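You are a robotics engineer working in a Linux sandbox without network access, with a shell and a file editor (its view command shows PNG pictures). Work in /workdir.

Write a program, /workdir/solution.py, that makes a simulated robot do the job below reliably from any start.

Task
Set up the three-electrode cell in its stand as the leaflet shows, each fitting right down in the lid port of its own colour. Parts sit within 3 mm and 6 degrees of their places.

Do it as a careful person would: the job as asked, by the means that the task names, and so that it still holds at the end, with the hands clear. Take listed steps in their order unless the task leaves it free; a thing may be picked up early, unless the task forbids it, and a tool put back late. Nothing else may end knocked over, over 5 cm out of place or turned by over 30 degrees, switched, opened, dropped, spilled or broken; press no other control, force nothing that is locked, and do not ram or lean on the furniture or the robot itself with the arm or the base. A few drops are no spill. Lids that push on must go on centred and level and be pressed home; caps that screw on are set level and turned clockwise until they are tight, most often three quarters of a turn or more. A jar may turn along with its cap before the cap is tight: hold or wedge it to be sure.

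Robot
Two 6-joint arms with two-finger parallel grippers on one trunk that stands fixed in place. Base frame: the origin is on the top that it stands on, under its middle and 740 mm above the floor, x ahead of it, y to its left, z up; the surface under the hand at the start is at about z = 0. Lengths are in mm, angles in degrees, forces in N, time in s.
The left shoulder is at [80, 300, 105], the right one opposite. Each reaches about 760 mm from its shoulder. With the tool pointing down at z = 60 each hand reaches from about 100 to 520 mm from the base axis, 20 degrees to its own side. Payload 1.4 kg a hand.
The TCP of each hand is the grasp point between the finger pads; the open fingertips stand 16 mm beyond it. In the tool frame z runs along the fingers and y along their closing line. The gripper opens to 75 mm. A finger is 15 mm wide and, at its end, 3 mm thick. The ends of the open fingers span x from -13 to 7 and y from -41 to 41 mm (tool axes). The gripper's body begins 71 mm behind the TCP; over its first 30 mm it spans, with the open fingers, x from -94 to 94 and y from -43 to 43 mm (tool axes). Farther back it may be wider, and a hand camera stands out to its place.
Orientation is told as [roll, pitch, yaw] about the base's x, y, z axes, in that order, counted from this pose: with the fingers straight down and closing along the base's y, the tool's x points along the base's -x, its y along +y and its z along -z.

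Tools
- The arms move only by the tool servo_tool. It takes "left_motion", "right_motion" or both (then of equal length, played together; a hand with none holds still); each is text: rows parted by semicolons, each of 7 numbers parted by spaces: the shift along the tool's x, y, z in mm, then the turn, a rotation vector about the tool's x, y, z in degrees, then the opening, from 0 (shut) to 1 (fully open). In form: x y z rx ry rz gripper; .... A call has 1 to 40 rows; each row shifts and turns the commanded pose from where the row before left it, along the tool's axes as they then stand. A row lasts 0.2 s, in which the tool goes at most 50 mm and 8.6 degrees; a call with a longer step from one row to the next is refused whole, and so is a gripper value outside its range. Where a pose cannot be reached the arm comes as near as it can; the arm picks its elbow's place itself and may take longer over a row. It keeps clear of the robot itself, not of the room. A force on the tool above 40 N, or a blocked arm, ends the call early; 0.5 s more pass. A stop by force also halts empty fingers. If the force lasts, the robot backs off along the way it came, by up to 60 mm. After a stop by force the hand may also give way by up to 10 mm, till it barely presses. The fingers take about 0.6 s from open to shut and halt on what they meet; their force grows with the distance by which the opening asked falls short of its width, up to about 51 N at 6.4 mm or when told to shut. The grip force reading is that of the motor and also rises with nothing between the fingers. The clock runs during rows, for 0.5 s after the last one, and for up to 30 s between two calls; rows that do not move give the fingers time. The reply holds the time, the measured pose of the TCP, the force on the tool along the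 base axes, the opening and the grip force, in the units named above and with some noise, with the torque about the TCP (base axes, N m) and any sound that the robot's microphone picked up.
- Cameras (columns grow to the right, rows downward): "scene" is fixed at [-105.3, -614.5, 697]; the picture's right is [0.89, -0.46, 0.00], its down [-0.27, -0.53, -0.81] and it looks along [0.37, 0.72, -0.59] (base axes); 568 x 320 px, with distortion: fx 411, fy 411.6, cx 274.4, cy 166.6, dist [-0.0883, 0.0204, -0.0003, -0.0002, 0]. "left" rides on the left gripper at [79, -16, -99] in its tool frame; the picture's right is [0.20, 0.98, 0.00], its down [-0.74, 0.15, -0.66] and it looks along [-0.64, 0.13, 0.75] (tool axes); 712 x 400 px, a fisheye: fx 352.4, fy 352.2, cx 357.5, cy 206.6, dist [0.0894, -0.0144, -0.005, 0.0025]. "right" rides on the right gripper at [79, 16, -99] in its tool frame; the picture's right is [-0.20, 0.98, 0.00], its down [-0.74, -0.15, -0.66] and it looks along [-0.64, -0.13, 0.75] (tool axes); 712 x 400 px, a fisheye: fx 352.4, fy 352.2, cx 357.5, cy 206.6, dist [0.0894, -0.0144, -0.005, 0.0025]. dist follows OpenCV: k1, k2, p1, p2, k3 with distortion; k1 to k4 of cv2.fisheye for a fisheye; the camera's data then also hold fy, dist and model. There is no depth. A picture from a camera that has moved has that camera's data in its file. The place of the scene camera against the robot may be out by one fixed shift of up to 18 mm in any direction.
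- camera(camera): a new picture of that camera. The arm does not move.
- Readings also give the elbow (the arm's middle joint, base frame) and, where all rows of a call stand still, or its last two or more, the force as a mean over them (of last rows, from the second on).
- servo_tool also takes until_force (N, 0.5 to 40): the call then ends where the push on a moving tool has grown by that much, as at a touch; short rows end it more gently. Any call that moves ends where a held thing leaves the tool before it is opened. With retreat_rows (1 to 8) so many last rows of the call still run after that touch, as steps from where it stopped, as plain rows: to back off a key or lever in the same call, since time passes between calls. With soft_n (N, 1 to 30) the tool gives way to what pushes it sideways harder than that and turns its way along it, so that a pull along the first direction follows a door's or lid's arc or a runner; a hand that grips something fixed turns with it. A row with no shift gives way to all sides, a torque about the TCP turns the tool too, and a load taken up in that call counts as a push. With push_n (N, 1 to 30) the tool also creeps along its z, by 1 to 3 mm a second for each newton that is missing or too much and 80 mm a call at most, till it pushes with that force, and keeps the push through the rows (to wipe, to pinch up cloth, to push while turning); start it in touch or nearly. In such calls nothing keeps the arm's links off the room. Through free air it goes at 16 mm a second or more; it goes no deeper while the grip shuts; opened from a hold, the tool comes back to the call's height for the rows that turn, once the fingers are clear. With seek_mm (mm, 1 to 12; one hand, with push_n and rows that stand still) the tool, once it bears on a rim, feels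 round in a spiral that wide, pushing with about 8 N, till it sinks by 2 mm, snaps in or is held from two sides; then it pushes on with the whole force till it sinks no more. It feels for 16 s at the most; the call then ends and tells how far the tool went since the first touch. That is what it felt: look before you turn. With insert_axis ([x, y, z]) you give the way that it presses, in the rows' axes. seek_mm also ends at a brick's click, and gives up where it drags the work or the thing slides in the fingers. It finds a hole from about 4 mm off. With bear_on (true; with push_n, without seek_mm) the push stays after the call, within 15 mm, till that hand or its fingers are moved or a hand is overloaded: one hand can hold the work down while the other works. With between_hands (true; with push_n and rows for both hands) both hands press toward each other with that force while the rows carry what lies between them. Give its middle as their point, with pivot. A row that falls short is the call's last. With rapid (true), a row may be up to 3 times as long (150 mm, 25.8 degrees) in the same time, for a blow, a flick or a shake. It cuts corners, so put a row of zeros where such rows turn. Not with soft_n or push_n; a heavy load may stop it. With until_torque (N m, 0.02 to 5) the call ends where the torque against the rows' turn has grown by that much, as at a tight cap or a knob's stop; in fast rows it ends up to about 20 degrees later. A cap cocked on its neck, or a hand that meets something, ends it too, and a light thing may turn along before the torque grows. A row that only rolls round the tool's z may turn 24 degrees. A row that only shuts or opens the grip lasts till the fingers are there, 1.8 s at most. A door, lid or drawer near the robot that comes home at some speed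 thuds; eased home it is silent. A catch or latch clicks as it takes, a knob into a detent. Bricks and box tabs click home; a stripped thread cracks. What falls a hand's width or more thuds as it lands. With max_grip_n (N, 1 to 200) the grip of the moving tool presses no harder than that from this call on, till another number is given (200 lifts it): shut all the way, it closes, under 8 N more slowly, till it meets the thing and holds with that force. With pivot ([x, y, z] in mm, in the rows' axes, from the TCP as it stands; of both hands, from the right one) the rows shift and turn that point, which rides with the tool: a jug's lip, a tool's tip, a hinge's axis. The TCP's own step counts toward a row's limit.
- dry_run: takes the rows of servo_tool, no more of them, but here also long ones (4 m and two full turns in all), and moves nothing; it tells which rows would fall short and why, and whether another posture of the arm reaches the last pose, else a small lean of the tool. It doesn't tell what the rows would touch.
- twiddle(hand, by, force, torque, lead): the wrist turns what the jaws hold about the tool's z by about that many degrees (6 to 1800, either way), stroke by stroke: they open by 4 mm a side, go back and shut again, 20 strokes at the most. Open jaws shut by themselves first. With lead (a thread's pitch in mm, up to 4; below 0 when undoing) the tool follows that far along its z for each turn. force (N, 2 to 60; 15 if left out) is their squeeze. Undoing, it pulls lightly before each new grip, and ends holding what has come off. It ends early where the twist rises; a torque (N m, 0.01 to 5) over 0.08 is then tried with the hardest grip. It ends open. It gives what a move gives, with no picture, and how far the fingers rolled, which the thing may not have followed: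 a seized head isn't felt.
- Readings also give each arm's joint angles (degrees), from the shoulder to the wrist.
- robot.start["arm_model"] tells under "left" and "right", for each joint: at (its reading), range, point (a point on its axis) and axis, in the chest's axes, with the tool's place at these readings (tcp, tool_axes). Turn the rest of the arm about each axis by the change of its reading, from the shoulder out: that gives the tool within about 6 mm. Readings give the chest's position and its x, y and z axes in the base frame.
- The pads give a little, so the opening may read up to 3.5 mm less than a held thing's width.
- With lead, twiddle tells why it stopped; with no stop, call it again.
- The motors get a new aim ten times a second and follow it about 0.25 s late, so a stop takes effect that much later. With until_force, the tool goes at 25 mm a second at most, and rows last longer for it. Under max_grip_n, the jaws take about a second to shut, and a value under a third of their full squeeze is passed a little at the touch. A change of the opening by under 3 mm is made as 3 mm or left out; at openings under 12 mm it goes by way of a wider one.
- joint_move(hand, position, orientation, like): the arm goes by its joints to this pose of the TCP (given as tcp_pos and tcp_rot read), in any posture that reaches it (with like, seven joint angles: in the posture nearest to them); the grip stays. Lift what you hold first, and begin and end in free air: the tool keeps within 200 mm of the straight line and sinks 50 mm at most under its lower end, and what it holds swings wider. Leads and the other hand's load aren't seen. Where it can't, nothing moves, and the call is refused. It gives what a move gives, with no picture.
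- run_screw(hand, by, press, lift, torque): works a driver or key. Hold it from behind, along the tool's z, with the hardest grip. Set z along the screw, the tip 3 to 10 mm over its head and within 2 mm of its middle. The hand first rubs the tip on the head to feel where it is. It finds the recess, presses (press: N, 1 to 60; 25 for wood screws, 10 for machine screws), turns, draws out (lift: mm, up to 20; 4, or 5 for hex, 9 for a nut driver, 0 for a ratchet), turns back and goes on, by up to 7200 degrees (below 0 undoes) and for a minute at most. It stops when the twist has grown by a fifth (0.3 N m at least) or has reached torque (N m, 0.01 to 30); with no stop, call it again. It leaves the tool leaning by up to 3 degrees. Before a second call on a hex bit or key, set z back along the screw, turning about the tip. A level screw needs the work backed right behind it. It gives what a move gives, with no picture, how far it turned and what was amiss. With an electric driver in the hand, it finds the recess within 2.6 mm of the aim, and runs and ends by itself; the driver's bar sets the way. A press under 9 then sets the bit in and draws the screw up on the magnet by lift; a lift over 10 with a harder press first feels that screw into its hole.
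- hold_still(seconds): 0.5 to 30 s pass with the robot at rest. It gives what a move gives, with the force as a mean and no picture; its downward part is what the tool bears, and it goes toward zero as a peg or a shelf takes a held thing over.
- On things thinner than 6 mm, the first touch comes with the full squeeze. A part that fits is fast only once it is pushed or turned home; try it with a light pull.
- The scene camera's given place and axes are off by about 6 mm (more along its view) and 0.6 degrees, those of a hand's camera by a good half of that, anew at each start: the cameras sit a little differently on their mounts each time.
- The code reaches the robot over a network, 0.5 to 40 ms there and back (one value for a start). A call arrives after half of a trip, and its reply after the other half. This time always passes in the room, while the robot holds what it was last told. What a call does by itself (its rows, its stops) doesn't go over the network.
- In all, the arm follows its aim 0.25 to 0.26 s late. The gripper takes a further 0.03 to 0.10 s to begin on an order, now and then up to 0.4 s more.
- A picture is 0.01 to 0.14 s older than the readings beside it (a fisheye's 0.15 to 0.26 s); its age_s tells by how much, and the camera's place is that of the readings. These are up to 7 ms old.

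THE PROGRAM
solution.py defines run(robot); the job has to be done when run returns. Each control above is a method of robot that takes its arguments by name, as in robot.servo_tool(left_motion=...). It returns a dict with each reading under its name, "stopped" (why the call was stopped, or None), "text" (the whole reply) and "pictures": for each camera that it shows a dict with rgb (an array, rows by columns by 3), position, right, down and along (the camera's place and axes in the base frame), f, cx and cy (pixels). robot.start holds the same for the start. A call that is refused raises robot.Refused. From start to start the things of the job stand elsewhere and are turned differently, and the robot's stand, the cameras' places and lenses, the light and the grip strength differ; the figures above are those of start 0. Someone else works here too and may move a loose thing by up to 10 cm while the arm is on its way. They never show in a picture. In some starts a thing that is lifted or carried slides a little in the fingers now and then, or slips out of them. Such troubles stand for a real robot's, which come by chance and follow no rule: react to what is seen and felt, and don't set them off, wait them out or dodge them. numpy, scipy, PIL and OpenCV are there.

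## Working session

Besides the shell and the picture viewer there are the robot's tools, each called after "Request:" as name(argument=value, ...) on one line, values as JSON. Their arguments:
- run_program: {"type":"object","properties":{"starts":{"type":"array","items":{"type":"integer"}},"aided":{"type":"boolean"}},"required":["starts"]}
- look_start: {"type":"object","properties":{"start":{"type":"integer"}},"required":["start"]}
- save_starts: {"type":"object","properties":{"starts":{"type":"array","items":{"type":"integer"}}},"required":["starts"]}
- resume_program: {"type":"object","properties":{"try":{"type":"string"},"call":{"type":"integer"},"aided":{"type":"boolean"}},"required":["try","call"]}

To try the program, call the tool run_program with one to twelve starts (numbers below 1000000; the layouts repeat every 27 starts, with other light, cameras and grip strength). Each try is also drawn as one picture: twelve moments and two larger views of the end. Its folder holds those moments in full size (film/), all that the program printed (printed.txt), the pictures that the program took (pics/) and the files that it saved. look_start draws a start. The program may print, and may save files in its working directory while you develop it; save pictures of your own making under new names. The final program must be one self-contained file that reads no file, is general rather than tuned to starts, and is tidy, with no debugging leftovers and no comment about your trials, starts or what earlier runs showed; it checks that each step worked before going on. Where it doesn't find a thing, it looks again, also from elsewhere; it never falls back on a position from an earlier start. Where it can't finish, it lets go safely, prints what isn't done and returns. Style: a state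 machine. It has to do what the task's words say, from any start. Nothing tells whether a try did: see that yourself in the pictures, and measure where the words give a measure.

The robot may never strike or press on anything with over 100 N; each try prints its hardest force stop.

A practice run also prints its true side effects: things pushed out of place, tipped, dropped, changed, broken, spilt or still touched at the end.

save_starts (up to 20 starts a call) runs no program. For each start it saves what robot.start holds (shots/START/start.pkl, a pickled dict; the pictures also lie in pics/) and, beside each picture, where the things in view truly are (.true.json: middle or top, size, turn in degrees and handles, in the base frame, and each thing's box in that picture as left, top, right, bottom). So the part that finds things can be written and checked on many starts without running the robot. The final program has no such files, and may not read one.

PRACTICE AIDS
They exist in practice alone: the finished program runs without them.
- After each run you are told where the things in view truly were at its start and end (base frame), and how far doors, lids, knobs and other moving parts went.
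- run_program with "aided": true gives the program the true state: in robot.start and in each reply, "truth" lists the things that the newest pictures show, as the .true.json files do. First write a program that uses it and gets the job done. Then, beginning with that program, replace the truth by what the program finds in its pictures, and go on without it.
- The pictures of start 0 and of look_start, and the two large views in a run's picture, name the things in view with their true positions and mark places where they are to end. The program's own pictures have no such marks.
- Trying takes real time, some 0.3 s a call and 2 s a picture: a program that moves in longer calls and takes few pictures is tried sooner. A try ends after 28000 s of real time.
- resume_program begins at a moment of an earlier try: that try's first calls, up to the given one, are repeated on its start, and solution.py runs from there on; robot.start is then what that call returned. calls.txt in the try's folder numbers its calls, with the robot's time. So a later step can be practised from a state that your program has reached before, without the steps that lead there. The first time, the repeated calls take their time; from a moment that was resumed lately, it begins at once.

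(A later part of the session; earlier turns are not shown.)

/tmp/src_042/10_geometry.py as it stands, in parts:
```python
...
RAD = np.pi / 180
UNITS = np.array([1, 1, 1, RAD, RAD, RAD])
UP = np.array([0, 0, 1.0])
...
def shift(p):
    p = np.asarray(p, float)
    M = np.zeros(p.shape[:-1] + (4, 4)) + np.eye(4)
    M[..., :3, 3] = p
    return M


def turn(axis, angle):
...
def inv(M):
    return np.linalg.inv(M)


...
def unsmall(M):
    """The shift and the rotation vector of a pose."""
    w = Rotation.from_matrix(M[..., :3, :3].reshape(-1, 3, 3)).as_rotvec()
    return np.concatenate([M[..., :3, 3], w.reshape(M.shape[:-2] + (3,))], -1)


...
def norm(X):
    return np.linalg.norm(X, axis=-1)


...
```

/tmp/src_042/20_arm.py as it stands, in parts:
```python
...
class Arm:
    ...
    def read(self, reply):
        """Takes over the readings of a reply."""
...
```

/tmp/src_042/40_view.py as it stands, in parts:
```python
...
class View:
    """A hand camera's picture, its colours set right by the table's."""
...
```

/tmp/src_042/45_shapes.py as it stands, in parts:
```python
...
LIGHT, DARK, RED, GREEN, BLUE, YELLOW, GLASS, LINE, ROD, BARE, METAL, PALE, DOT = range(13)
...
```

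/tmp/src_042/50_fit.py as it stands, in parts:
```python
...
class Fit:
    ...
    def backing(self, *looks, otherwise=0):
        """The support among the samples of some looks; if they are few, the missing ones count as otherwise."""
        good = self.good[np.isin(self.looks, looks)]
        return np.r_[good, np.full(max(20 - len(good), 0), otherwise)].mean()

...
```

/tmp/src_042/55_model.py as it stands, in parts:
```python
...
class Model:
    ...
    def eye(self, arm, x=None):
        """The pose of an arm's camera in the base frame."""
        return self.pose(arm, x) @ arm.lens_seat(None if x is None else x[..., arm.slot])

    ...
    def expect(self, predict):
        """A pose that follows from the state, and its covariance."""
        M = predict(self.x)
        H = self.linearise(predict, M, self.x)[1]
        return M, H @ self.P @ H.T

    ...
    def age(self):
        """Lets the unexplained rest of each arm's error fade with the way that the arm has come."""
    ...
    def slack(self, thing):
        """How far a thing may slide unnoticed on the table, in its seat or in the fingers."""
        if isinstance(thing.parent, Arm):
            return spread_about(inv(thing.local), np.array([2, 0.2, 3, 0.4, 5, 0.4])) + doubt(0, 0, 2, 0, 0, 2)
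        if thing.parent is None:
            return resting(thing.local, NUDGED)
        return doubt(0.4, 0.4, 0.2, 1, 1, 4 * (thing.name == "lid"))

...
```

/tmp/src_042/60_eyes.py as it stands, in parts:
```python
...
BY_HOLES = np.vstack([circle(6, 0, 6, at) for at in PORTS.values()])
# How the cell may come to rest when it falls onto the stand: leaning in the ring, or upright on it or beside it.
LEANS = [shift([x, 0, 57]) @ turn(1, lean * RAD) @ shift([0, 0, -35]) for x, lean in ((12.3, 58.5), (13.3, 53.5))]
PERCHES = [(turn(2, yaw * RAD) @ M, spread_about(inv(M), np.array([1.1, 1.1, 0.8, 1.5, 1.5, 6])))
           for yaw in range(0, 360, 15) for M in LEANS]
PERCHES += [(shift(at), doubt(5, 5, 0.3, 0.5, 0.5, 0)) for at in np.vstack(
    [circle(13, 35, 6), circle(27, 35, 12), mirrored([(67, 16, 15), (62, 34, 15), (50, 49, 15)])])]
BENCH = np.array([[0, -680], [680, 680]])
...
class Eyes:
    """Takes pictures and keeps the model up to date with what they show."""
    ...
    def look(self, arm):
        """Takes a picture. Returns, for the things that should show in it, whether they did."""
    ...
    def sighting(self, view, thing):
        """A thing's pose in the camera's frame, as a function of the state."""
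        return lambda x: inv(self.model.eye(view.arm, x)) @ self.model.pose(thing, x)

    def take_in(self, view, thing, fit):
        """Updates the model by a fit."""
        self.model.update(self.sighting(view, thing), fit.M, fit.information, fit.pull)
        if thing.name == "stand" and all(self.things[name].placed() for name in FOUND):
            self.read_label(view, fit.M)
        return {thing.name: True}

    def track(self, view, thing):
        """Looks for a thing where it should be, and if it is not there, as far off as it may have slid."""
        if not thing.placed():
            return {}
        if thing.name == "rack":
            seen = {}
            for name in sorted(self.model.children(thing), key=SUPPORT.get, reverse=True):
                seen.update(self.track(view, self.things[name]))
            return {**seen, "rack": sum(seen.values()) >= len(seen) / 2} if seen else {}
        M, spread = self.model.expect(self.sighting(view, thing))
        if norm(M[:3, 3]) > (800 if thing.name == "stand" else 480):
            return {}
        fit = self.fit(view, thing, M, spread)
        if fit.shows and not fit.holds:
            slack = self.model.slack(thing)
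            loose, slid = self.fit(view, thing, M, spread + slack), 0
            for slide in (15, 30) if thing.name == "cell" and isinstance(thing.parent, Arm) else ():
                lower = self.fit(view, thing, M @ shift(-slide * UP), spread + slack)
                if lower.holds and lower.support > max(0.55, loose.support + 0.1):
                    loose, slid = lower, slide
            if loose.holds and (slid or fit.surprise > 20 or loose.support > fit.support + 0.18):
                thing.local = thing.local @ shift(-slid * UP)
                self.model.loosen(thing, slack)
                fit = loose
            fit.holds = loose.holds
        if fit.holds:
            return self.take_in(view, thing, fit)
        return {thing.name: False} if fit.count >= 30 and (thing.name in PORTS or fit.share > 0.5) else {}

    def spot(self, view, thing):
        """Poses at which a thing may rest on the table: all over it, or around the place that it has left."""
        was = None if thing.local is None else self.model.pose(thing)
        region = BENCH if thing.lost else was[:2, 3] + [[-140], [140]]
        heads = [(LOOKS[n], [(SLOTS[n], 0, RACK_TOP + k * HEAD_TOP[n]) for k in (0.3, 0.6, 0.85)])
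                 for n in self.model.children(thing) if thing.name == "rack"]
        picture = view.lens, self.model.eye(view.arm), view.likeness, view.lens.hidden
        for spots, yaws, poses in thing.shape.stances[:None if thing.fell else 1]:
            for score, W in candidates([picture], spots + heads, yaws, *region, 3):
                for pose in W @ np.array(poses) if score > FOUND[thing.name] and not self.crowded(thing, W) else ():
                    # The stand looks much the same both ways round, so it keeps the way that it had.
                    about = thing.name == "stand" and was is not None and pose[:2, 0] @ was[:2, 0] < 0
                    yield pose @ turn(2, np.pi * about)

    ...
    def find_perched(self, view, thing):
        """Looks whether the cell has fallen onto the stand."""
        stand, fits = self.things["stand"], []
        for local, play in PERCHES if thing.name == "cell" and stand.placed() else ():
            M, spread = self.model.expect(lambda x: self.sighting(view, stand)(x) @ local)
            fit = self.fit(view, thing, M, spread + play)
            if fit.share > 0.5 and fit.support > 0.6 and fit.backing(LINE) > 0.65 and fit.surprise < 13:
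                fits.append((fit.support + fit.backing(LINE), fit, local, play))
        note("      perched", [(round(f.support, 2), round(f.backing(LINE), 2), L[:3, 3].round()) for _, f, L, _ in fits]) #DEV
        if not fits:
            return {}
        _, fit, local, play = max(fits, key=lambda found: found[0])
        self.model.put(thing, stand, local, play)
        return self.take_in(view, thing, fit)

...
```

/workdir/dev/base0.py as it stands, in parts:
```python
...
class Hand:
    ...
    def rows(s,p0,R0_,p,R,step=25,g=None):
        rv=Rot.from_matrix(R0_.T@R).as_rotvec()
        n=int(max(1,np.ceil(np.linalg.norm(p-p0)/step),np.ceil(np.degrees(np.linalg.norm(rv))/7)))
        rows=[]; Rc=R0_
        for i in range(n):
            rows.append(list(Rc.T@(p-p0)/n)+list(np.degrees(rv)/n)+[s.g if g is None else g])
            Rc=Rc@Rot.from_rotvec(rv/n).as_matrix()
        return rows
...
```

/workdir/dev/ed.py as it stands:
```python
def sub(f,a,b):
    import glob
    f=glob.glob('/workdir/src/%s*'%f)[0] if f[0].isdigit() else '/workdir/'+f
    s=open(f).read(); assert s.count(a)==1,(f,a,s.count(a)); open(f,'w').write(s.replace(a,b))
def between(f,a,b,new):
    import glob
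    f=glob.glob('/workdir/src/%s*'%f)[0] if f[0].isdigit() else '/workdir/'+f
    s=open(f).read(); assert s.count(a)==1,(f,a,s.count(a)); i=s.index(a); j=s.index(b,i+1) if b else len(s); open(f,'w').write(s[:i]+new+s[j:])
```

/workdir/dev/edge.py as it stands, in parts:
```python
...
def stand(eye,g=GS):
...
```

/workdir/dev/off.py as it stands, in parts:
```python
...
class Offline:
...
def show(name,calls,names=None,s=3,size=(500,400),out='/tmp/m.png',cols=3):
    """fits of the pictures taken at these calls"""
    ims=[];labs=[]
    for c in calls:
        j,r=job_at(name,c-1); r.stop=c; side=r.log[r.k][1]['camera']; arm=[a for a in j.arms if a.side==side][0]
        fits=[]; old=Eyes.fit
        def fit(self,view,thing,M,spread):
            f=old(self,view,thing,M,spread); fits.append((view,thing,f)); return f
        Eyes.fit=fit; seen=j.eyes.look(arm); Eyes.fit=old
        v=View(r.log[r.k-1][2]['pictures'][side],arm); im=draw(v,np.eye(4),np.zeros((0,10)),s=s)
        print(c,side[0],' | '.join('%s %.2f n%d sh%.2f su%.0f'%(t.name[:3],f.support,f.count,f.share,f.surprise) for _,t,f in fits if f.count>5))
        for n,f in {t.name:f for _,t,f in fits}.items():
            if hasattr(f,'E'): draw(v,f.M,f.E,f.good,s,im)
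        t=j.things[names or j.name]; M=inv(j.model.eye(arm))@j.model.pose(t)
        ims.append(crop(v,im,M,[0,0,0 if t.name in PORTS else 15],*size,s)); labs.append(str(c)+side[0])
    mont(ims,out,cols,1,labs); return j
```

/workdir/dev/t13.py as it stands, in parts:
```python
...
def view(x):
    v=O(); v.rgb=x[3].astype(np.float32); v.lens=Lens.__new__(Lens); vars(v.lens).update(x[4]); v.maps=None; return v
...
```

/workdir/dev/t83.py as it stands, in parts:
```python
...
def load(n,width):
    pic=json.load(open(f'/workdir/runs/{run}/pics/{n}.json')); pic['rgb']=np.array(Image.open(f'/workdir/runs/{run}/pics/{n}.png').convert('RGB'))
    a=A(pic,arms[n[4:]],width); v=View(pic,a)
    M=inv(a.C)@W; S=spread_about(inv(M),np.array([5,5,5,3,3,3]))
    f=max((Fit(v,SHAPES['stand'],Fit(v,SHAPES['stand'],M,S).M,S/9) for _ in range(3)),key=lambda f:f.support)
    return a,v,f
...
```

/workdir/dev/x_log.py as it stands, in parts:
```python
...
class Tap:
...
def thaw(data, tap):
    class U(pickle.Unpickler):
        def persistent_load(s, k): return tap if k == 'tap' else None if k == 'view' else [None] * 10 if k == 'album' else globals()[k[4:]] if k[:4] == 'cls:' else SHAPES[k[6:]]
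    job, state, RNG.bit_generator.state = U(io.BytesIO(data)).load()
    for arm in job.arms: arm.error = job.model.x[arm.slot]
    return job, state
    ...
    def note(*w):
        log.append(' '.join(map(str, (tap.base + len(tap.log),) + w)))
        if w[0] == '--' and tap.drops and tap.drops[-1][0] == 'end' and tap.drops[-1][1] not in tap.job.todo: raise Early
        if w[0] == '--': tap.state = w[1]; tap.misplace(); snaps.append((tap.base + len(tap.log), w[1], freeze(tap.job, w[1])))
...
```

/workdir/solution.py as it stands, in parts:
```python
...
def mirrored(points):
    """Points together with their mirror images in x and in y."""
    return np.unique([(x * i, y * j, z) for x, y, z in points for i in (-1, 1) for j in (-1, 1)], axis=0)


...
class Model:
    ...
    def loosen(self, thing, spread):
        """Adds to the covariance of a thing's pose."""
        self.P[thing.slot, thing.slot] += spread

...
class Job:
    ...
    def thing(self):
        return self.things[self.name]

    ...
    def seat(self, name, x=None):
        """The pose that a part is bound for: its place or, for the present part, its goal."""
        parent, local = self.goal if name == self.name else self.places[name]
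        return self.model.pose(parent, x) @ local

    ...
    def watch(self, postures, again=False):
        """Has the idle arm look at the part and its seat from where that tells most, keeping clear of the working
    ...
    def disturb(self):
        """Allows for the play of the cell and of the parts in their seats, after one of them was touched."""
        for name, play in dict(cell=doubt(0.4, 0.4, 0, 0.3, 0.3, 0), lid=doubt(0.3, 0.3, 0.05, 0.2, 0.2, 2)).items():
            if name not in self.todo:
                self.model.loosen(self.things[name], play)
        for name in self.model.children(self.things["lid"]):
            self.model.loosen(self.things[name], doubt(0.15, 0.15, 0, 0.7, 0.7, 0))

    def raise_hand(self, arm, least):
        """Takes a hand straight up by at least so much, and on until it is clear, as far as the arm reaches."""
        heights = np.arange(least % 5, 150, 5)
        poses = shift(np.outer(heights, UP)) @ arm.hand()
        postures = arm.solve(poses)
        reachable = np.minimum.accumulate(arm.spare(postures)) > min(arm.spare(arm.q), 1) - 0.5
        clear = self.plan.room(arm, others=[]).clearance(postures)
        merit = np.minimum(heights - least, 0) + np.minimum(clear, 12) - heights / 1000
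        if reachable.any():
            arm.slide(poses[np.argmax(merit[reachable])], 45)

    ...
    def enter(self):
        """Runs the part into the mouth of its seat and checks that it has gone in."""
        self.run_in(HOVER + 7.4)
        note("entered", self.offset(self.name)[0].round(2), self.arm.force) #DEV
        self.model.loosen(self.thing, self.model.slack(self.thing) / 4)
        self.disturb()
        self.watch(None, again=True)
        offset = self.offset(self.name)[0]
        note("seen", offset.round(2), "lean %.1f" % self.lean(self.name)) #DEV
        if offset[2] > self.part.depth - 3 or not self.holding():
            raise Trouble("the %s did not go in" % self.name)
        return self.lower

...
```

```bash
cd /workdir; nproc; free -g | head -2; sed -n 1,79p dev/x_log.py | cut -c1-220; grep -n "def read" -A14 src/20_arm.py; ls runs | sed 's/_.*//' | uniq -c | tail -22 | tr '\n' ' '; ls runs/*/log.pkl | wc -l
```

```text
2
               total        used        free      shared  buff/cache   available
Mem:               3           0           3           0           0           3


import pickle, time, traceback, io, builtins
RESUME = None
DROPS = None
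np.set_printoptions(suppress=True)
TRUE = {'cell stand':'stand','cell lid':'lid','glass cell':'cell','electrode holder':'rack','port stopper':'black','gas tube':'yellow','counter electrode':'red','reference electrode':'blue','working electrode':'green'}
class Early(Exception): pass
class Tap:
    def __init__(s, robot):
        s.robot, s.start, s.log, s.truth, s.base, s.spent, s.Refused = robot, robot.start, [], {}, 0, {}, robot.Refused
        s.drops, s.state = [], None
        if DROPS and type(robot).__name__ != 'Offline':
            s.drops = list(min(DROPS, key=lambda d: norm(np.subtract(d[0], robot.start['left_tcp_pos'] + robot.start['right_tcp_pos'])))[1])
    def inject(s, name, kw):
        if name == 'servo_tool' and s.drops and s.drops[0][0] == '*':
            s.rng = s.__dict__.get('rng') or np.random.default_rng(s.drops[0][1])
            key = [k for k in kw if k.endswith('_motion')][0]; rows = kw[key].split('; ')
            if len(rows) > 5 and s.rng.random() < s.drops[0][2]:
                r = dict(s.robot.servo_tool(**{**kw, key: '; '.join(rows[:s.rng.integers(1, len(rows))])})); r['stopped'] = 'test %s %s' % (s.job.name, s.state); return r
            return
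        if name != 'servo_tool' or not s.drops or isinstance(s.drops[0][2], str) or (s.job.name, s.state) != s.drops[0][:2] or s.job.thing.parent is not s.job.arm: return
        key = s.job.arm.side + '_motion'
        if key not in kw: return
        rows = kw[key].split('; '); k = max(1, int(len(rows) * s.drops[0][2])); w = (s.job.part.width + 7) / 75
        if isinstance(s.drops[0][2], int):
            k = min(s.drops[0][2], len(rows) - 2); arm = s.job.arm; rows = rows[:k] + [x.rsplit(' ', 1)[0] + ' %.3f' % (w + 0.05) for x in rows[k:k + 3]]
            r = dict(s.robot.servo_tool(**{key: '; '.join(rows)})); r['stopped'] = 'test: let go'; aim = arm.aim; arm.read(r)
            for x in rows: aim = aim @ small(np.array(x.split()[:6], float) * UNITS)
            step = unsmall(inv(aim) @ arm.fk(arm.q + arm.sag)) / UNITS
            s.robot.servo_tool(**{key: ' '.join('%.4f' % v for v in step) + ' %.3f; 0 0 0 0 0 0 0; 0 0 0 0 0 0 0; 0 0 0 0 0 0 0' % w}); r[arm.side + '_gripper_width'] = 0.0
            print('   LET GO', s.drops.pop(0), 'of', len(kw[key].split('; ')), r[arm.side + '_tcp_pos'], [(t['centre'], t['tilt']) for t in r.get('truth') or [] if TRUE.get(t['name']) == s.job.name]); return r
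        s.robot.servo_tool(**{key: '; '.join(rows[:k])})
        if len(s.drops[0]) > 3 and abs(s.drops[0][3]) > 1: s.robot.servo_tool(**{key: '; '.join(['0 0 0 0 %.1f 0 0' % (s.drops[0][3] / 6)] * 6)})
        s.robot.servo_tool(**{key: '; '.join(['0 0 0 0 0 0 %.3f' % w] * 5)})
        if len(s.drops[0]) < 4 and s.job.name in ('cell', 'lid'): s.robot.servo_tool(**{key: '; '.join(['%.1f %.1f %.1f 0 0 0 %.3f' % (*(10 * s.job.arm.hand()[2, :3]), w)] * 4)})
        r = dict(s.robot.servo_tool(**{key: '; '.join(['0 0 0 0 0 0 0'] * 3)})); r['stopped'] = 'test: let go'
        print('   LET GO', s.drops.pop(0), r[s.job.arm.side + '_tcp_pos']); return r
    def misplace(s):
        j = s.job
        if s.drops and isinstance(s.drops[0][2], str) and j.todo and (j.todo[0], s.state) == s.drops[0][:2]:
            _, _, name, far = s.drops.pop(0); t = j.things[name]; rng = np.random.default_rng(len(s.log)); best = None
            rest = j.model.blocks([o for o in j.things.values() if o.root() is not t])
            for a in rng.uniform(0, 7, 12):
                W = shift([far * np.cos(a), far * np.sin(a), 0]) @ t.local @ turn(2, rng.normal(0, 0.2) * far / 100)
                pts = apply(W, mirrored([(dict(rack=115, stand=70).get(name, 25), dict(rack=35, stand=55).get(name, 25), 5), (0, 30, 5)]))
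                m = min(block_gaps(rest, pts).min(), 40) + min(min(norm(pts - a.base).min() for a in j.arms) - 170, 0) + min(440 - min(norm(W[:3, 3] - a.base) for a in j.arms), 0)
                if best is None or m > best[0]: best = m, W
            print('   MISPLACED', name, (best[1] - t.local)[:2, 3].round(), round(wrap(yaw_of(best[1]) - yaw_of(t.local)) / RAD)); t.local = best[1]
    def __getattr__(s, name):
        def call(**kw):
            t = time.time(); r = s.inject(name, kw) or getattr(s.robot, name)(**kw); s.spent[name] = s.spent.get(name, 0) + time.time() - t; s.log.append((name, kw, r)); n = s.base + len(s.log)
            if r.get('stopped'): note('   STOP', n, r['stopped'])
            for w in ('left the', 'slip', 'thud', 'click', 'crack', 'sound', 'hear', 'out of reach'):
                if w in r.get('text', ''): print('   TEXT', n, [l for l in r['text'].split('\n') if w in l]); break
            for t in r.get('truth') or []:
                o = s.truth.get(t['name']); s.truth[t['name']] = t
                if o and t['name'] in TRUE and TRUE[t['name']] != s.job.name and norm(np.subtract(o['centre'], t['centre'])) > 1.8: (print if norm(np.subtract(o['centre'], t['centre'])) > 4 else note)('   TRUTH moved', n
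                if TRUE.get(t['name'], 0) == s.job.name and s.job.thing.parent is s.job.arm:
                    a = s.job.arm; H = shift(r[a.side + '_tcp_pos']) if name != 'camera' else None
                    if H is not None:
                        H[:3, :3] = Rotation.from_euler('xyz', r[a.side + '_tcp_rot'], degrees=True).as_matrix() * [-1, 1, -1]; H = a.hand(a.ik(H))
                    note('      truth', t['centre'], t['yaw'], t['tilt'], 'inhand', apply(inv(a.hand() if H is None else H), [t['centre']])[0].round(1))
            return r
        return call
def freeze(job, state):
    class P(pickle.Pickler):
        def persistent_id(s, o):
            if isinstance(o, Tap): return 'tap'
            if isinstance(o, View): return 'view'
            if o is job.eyes.album and len(o) >= 10: return 'album'
            if isinstance(o, type) and globals().get(o.__name__) is o: return 'cls:' + o.__name__
            if isinstance(o, Shape): return 'shape:' + [k for k, v in SHAPES.items() if v is o][0]
    f = io.BytesIO(); P(f).dump((job, state, RNG.bit_generator.state)); return f.getvalue()
def thaw(data, tap):
    class U(pickle.Unpickler):
        def persistent_load(s, k): return tap if k == 'tap' else None if k == 'view' else [None] * 10 if k == 'album' else globals()[k[4:]] if k[:4] == 'cls:' else SHAPES[k[6:]]
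    job, state, RNG.bit_generator.state = U(io.BytesIO(data)).load()
    for arm in job.arms: arm.error = job.model.x[arm.slot]
61:    def read(self, reply):
62-        """Takes over the readings of a reply."""
63-        self.reply = reply #DEV
64-        self.tcp = shift(reply[self.side + "_tcp_pos"])
65-        rotation = Rotation.from_euler("xyz", reply[self.side + "_tcp_rot"], degrees=True)
66-        self.tcp[:3, :3] = rotation.as_matrix() * [-1, 1, -1]
67-        joints = (np.array(reply[self.side + "_joint angles"])[USED] - [0, 0, 0, 0, 90, 0]) * RAD
68-        joints[[0, 4, 5]] *= self.mirror
69-        solved = self.ik(self.tcp)
70-        self.q = solved if np.abs(solved - joints).max() < RAD else joints
71-        self.width = reply[self.side + "_gripper_width"]
72-        self.force = np.array(reply[self.side + "_contact_force"]) #DEV
73-
74-    def frames(self, q):
75-        """The frames of the six links and of the tool, as the readings have them."""
      6 021       8 022       8 023       8 024       7 025       9 026       8 027       9 028       1 029       5 030       6 031       8 032      12 033      10 034      12 036      12 037       8 038       1 039       1 040       1 041      10 042       1 043 154
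```

```bash
cd /workdir; cat > dev/t86.py <<'E'
# true and false fits of the held cell
from off import *
globals()['note']=lambda *w:None
part=int(sys.argv[1]); rows=[]
for f in sorted(glob.glob('/workdir/runs/0[234]*/log.pkl'))[part::2]:
    run=f.split('/')[-2]
    if run<'024': continue
    try:
        r=Offline(run,0)
        if r.base: continue
        sn=r.snaps; k0=[k for k,s in enumerate(sn) if s[1]=='carry'][0]
        for k in range(k0,k0+4):
            c,state,data=sn[k]
            if state!=['carry','align','enter','lower'][k-k0]: break
            tap=Tap(r); j,_=thaw(data,tap)
            if j.name!='cell': break
            if not hasattr(j.eyes,'label'): j.eyes.label=0.
            for i in range(c,sn[k+1][0]):
                n,kw,rep=r.log[i]
                if n!='camera':
                    for a in j.arms: a.read(rep)
                    continue
                arm=[a for a in j.arms if a.side==kw['camera']][0]; t=j.thing; e=j.eyes; m=j.model
                m.age(); v=View(rep['pictures'][arm.side],arm)
                for n in ('stand','lid','rack'):
                    if not j.things[n].lost: e.track(v,j.things[n])
                M,S=m.expect(e.sighting(v,t)); sl=m.slack(t); T=e.fit(v,t,M,S)
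                if not T.shows: continue
                H=t.local; rot=lambda a: inv(H)@turn(1,a*RAD)@H
                alts=[]
                for G in (np.eye(4),shift(-15*UP),shift(-30*UP),rot(12),rot(-12)):
                    F=e.fit(v,t,M@G,S+sl); d=unsmall(inv(M)@F.M)/UNITS
                    alts.append((F.support,F.backing(LINE) if len(F.good) else 0,F.count,F.surprise,norm(d[:3]),norm(d[3:5]),F.good.sum(),F.share))
                rows.append((run,i+1,state,arm is j.arm,(T.support,T.backing(LINE),T.count,T.surprise,T.good.sum(),T.share),alts))
                if T.holds: e.take_in(v,t,T)
    except Exception as ex: print(run,repr(ex)[:80])
pickle.dump(rows,open('/tmp/held%d.pkl'%part,'wb')); print(len(rows))
E
cd dev; (OMP_NUM_THREADS=1 timeout 560 python3 t86.py 0 2>&1 | tail -5) & (OMP_NUM_THREADS=1 timeout 560 python3 t86.py 1 2>&1 | tail -5); wait
```

```text
198
```

```bash
cd /workdir/dev; ls -la /tmp/held*.pkl; dmesg 2>/dev/null | tail -2
```

```text
-rw-r--r-- 1 agent agent 181319 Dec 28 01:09 /tmp/held0.pkl
```

```bash
cd /workdir/dev; timeout 570 python3 t86.py 1 2>&1 | tail -5; cat > t87.py <<'E'
import pickle,numpy as np,glob
rows=sum((pickle.load(open(f,'rb')) for f in glob.glob('/tmp/held?.pkl')),[])
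own={}
for r in rows:
    if r[3]: own.setdefault(r[0],[]).append(r[4][0])
good={k for k,v in own.items() if min(v)>0.5}
print(len(rows),len(own),len(good),[(k,np.round(v,2).tolist()) for k,v in own.items() if k not in good])
P=lambda v:np.percentile(v,[0,5,25,50,75,95,100]).round(2)
for o in (True,False):
    R=[r for r in rows if r[3]==o and r[0] in good]
    print('own' if o else 'other',len(R)); print(' true support',P([r[4][0] for r in R]),'line',P([r[4][1] for r in R]),'n',P([r[4][2] for r in R]))
    for k in range(5):
        F=[(r,r[5][k]) for r in R if (r[5][k][4]>5 or r[5][k][5]>4) and r[5][k][2]>=18 and r[5][k][3]<30 and r[5][k][7]>.25]
        if F: print(' false',k,len(F),'support',P([a[0] for r,a in F]),'gain',P([a[0]-r[4][0] for r,a in F])[-3:],'line',P([a[1] for r,a in F])[-3:],'good gain',P([a[6]-r[4][4] for r,a in F])[-3:])
print('would-be accepted')
for r in rows:
    T=r[4]
    if T[0]<=.45 or T[3]>30:
        for k,a in enumerate(r[5]):
            if a[0]>.45 and a[3]<30 and a[0]>T[0]+.1 and a[2]>=18 and a[7]>.25: print(r[0],r[0] in good,r[1],r[2],'own' if r[3] else 'oth',k,'T %.2f l%.2f n%d g%d'%(T[0],T[1],T[2],T[4]),'-> %.2f l%.2f n%d su%.0f d%.0f a%.0f g%d'%a[:7])
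E
python3 t87.py | cut -c1-600
```

```text
024_start2004 IndexError('list index out of range')
199
397 58 50 [('025_start2015', [0.47, 0.52]), ('030_start6', [0.46, 0.45]), ('032_start25', [0.4, 0.71]), ('024_start2008', [0.41]), ('026_start2039', [0.47, 0.5]), ('030_start3', [0.19, 0.65]), ('032_start5', [0.29, 0.65]), ('037_start6', [0.47, 0.57])]
own 99
 true support [0.5  0.59 0.65 0.69 0.72 0.76 0.82] line [0.04 0.7  0.91 0.95 0.98 1.   1.  ] n [154.  155.  161.5 163.  165.  167.  170. ]
 false 0 11 support [0.18 0.19 0.23 0.29 0.32 0.39 0.44] gain [-0.32 -0.26 -0.22] line [0.32 0.39 0.41] good gain [-68. -56. -47.]
 false 1 81 support [0.17 0.2  0.22 0.25 0.28 0.31 0.35] gain [-0.38 -0.32 -0.19] line [0.29 0.35 0.39] good gain [-78. -66. -34.]
 false 2 99 support [0.19 0.22 0.26 0.28 0.32 0.4  0.44] gain [-0.36 -0.2  -0.19] line [0.35 0.46 0.77] good gain [-72.5 -54.9 -46. ]
 false 3 11 support [0.14 0.17 0.22 0.25 0.33 0.38 0.41] gain [-0.33 -0.25 -0.2 ] line [0.34 0.38 0.41] good gain [-68.  -53.5 -45. ]
 false 4 43 support [0.12 0.16 0.25 0.28 0.33 0.38 0.41] gain [-0.33 -0.25 -0.23] line [0.28 0.38 0.4 ] good gain [-74.  -55.1 -46. ]
other 248
 true support [0.18 0.39 0.5  0.62 0.7  0.77 0.87] line [0.17 0.31 0.51 0.68 0.84 0.96 1.  ] n [ 29.    68.   103.   135.5  156.   174.65 196.  ]
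 false 0 92 support [0.19 0.22 0.26 0.29 0.34 0.41 0.51] gain [-0.13 -0.05  0.1 ] line [0.38 0.46 0.57] good gain [-17.    -3.65  20.  ]
 false 1 137 support [0.17 0.21 0.27 0.33 0.38 0.48 0.68] gain [-0.17  0.01  0.25] line [0.4  0.51 0.64] good gain [-26.    2.2  42. ]
 false 2 238 support [0.19 0.23 0.28 0.34 0.4  0.47 0.69] gain [-0.18  0.01  0.11] line [0.37 0.52 0.74] good gain [-31.5  -3.7  22. ]
 false 3 151 support [0.17 0.22 0.27 0.31 0.37 0.45 0.61] gain [-0.17 -0.03  0.23] line [0.38 0.47 0.78] good gain [-28.5  -5.   36. ]
 false 4 103 support [0.13 0.19 0.25 0.29 0.34 0.43 0.48] gain [-0.15  0.    0.15] line [0.37 0.5  0.63] good gain [-23.  -1.  27.]
would-be accepted
024_start2009 True 30 carry oth 0 T 0.41 l0.37 n174 g89 -> 0.60 l0.61 n174 su1 d4 a0 g130
024_start2009 True 30 carry oth 1 T 0.41 l0.37 n174 g89 -> 0.61 l0.65 n184 su6 d5 a0 g134
030_start20 True 39 lower oth 0 T 0.42 l0.39 n91 g57 -> 0.53 l0.42 n91 su1 d1 a2 g73
024_start2008 False 31 carry own 4 T 0.41 l0.14 n161 g87 -> 0.67 l0.98 n158 su6 d2 a0 g143
026_start2039 False 27 align oth 0 T 0.44 l0.24 n107 g70 -> 0.66 l0.60 n107 su3 d2 a3 g106
026_start2039 False 27 align oth 1 T 0.44 l0.24 n107 g70 -> 0.64 l0.58 n124 su19 d2 a3 g103
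026_start2039 False 27 align oth 4 T 0.44 l0.24 n107 g70 -> 0.63 l0.57 n107 su6 d2 a3 g102
030_start3 False 23 carry own 1 T 0.19 l0.22 n162 g42 -> 0.65 l0.75 n178 su10 d25 a1 g162
030_start3 False 23 carry own 2 T 0.19 l0.22 n162 g42 -> 0.64 l0.75 n196 su3 d25 a1 g159
030_start3 False 25 carry oth 1 T 0.16 l0.25 n181 g38 -> 0.46 l0.55 n191 su10 d25 a1 g125
032_start17 True 34 lower oth 1 T 0.43 l0.21 n35 g38 -> 0.68 l0.61 n74 su1 d16 a0 g80
032_start17 True 34 lower oth 2 T 0.43 l0.21 n35 g38 -> 0.54 l0.52 n88 su4 d26 a1 g57
032_start17 True 34 lower oth 4 T 0.43 l0.21 n35 g38 -> 0.57 l0.35 n29 su13 d3 a1 g53
032_start5 False 26 carry own 1 T 0.29 l0.15 n164 g62 -> 0.61 l0.92 n175 su3 d11 a1 g143
032_start5 False 28 carry oth 1 T 0.29 l0.30 n151 g62 -> 0.57 l0.85 n165 su2 d12 a0 g128
```

```bash
cd /workdir; cat dev/ed.py; cat dev/build.py; grep -n "def turn" -A8 src/10_geometry.py; ls shots | tr '\n' ' '
```

```text
def sub(f,a,b):
    import glob
    f=glob.glob('/workdir/src/%s*'%f)[0] if f[0].isdigit() else '/workdir/'+f
    s=open(f).read(); assert s.count(a)==1,(f,a,s.count(a)); open(f,'w').write(s.replace(a,b))
def between(f,a,b,new):
    import glob
    f=glob.glob('/workdir/src/%s*'%f)[0] if f[0].isdigit() else '/workdir/'+f
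    s=open(f).read(); assert s.count(a)==1,(f,a,s.count(a)); i=s.index(a); j=s.index(b,i+1) if b else len(s); open(f,'w').write(s[:i]+new+s[j:])
import sys,glob,re
def key(n):
    import pickle
    f=glob.glob('/workdir/shots/%d/start.pkl'%n)
    s=pickle.load(open(f[0],'rb')) if f else pickle.load(open(sorted(glob.glob('/workdir/runs/*_start%d/log.pkl'%n))[-1],'rb'))[0]
    return [float(v) for v in list(s['left_tcp_pos'])+list(s['right_tcp_pos'])]
def source(dev):
    s=''.join(open(f).read() for f in sorted(glob.glob('/workdir/src/*.py')))
    if dev: return s+open('/workdir/dev/x_log.py').read()
    s=''.join(l for l in s.splitlines(True) if '#DEV' not in l)
    return re.sub(r'\n{4,}','\n\n\n',s)
if __name__=='__main__':
    a=sys.argv[1:]
    s=source(a[:1]!=['final'])
    if len(a)>1: s=s.replace('RESUME = None','RESUME = %r'%((a[0],int(a[1]),*a[2:]),))
    import os
    if os.environ.get('DROPS'): s=s.replace('DROPS = None','DROPS = %r'%[(key(n),d) for n,d in eval(os.environ['DROPS']).items()])
    open('/workdir/solution.py','w').write(s)
39:def turn(axis, angle):
40-    angle = np.asarray(angle, float)
41-    M = np.zeros(angle.shape + (4, 4)) + np.eye(4)
42-    i, j = (axis + 1) % 3, (axis + 2) % 3
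43-    M[..., i, i] = M[..., j, j] = np.cos(angle)
44-    M[..., j, i] = np.sin(angle)
45-    M[..., i, j] = -M[..., j, i]
46-    return M
47-
0 1 10 11 12 13 15 16 17 18 19 2 20 21 22 23 24 25 26 27 28 29 3 30 31 32 33 34 35 36 37 38 4 4073 41 5 6 7 8 9 
```

```bash
cd /workdir/dev; python3 - <<'E'
from ed import *
between('60','''        if fit.shows and not fit.holds:
            slack''','        if fit.holds:\n            return self.take_in','''        if fit.shows and not fit.holds:
            fit = self.follow_slip(view, thing, fit, M, spread)
''')
sub('60','''    def spot(self, view, thing):''','''    def follow_slip(self, view, thing, fit, M, spread):
        """After a fit at M has failed, looks as far off as the thing may have slid. Returns the fit to go by."""
        slack, slips = self.model.slack(thing), [np.eye(4)]
        held_glass = thing.name == "cell" and isinstance(thing.parent, Arm)
        if held_glass:
            slips += [*shift(np.outer([-15, -30], UP)), *inv(thing.local) @ turn(1, [-0.2, 0.2]) @ thing.local]
        fits = [self.fit(view, thing, M @ slip, spread + slack) for slip in slips]
        for each in fits if held_glass else ():
            # Glass is so faint that it seems to be where it is not, above all from aside. So this takes a plain view.
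            each.holds &= each.count > 90 and each.support > (0.5 if view.arm is thing.parent else 0.58)
        best = np.argmax([each.holds * (each.support - 0.1 * (k > 0)) for k, each in enumerate(fits)])
        if fits[best].holds and (best or fit.surprise > 20 or fits[best].support > fit.support + 0.18):
            thing.local = thing.local @ slips[best]
            self.model.loosen(thing, slack)
            return fits[best]
        fit.holds = fits[best].holds
        return fit

    def spot(self, view, thing):''')
between('60','# How the cell may come to rest','PERCHES = [','''# How the cell may come to rest on the stand: wedged or leaning in the ring, or upright in it, on it or beside it.
LEANS = [shift([x, 0, 57]) @ turn(1, lean * RAD) @ shift([0, 0, -35])
         for x, lean in ((4.6, 9), (12.3, 58.5), (13.3, 53.5))]
''')
sub('60','mirrored([(67, 16, 15), (62, 34, 15), (50, 49, 15)])','mirrored([(0, 0, 15), (67, 16, 15), (62, 34, 15), (50, 49, 15)])')
sub('60','"""Looks whether the cell has fallen onto the stand."""','"""Looks whether the cell has come to rest somewhere on the stand."""')
sub('80','''    def raise_hand(self, arm, least):''','''    def review(self):
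        """Looks at the part after it was run into its seat. The cell is often plain only to the hand that holds it."""
        self.disturb()
        if not self.watch(None, again=True).get(self.name) and self.name == "cell":
            self.eyes.look(self.arm)

    def raise_hand(self, arm, least):''')
sub('80','''        self.disturb()
        self.watch(None, again=True)
        offset = self.offset(self.name)[0]
        note("seen"''','''        self.review()
        offset = self.offset(self.name)[0]
        note("seen"''')
sub('80','''            self.disturb()
            self.watch(None, again=True)
            moved''','''            self.review()
            moved''')
sub('dev/x_log.py','''            _, _, name, far = s.drops.pop(0); t = j.things[name];''','''            if s.drops[0][2] in ('lean', 'blind'):
                _, _, how, a = s.drops.pop(0); t = j.thing; t.local = turn(1, a * RAD) @ t.local; print('   LEAN', how, a)
                if how == 'blind':
                    old = Eyes.track; Eyes.track = lambda e, v, th: {} if th.name == 'cell' and isinstance(th.parent, Arm) and not j.setbacks else old(e, v, th)
                return
            _, _, name, far = s.drops.pop(0); t = j.things[name];''')
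E
cd ..; grep -n "mirrored(\[(0, 0, 15" -B1 src/60_eyes.py; python3 -c "
import sys; sys.path.insert(0,'dev')
from lib import *
print(len(PERCHES), mirrored([(0,0,15),(67,16,15)]))"
DROPS="{25:[('cell','align','lean',11),('end','cell')],30:[('cell','align','lean',-11),('end','cell')],3:[('cell','align','blind',11),('end','cell')],8:[('cell','align','blind',-11),('end','cell')],12:[('cell','align','blind',9),('end','cell')],17:[('cell','align','blind',13),('end','cell')]}" python3 dev/build.py && python3 -m py_compile solution.py && echo built
```

```text
34-PERCHES += [(shift(at), doubt(5, 5, 0.3, 0.5, 0.5, 0)) for at in np.vstack(
35:    [circle(13, 35, 6), circle(27, 35, 12), mirrored([(0, 0, 15), (67, 16, 15), (62, 34, 15), (50, 49, 15)])])]
103 [[-67 -16  15]
 [-67  16  15]
 [  0   0  15]
 [ 67 -16  15]
 [ 67  16  15]]
built
```

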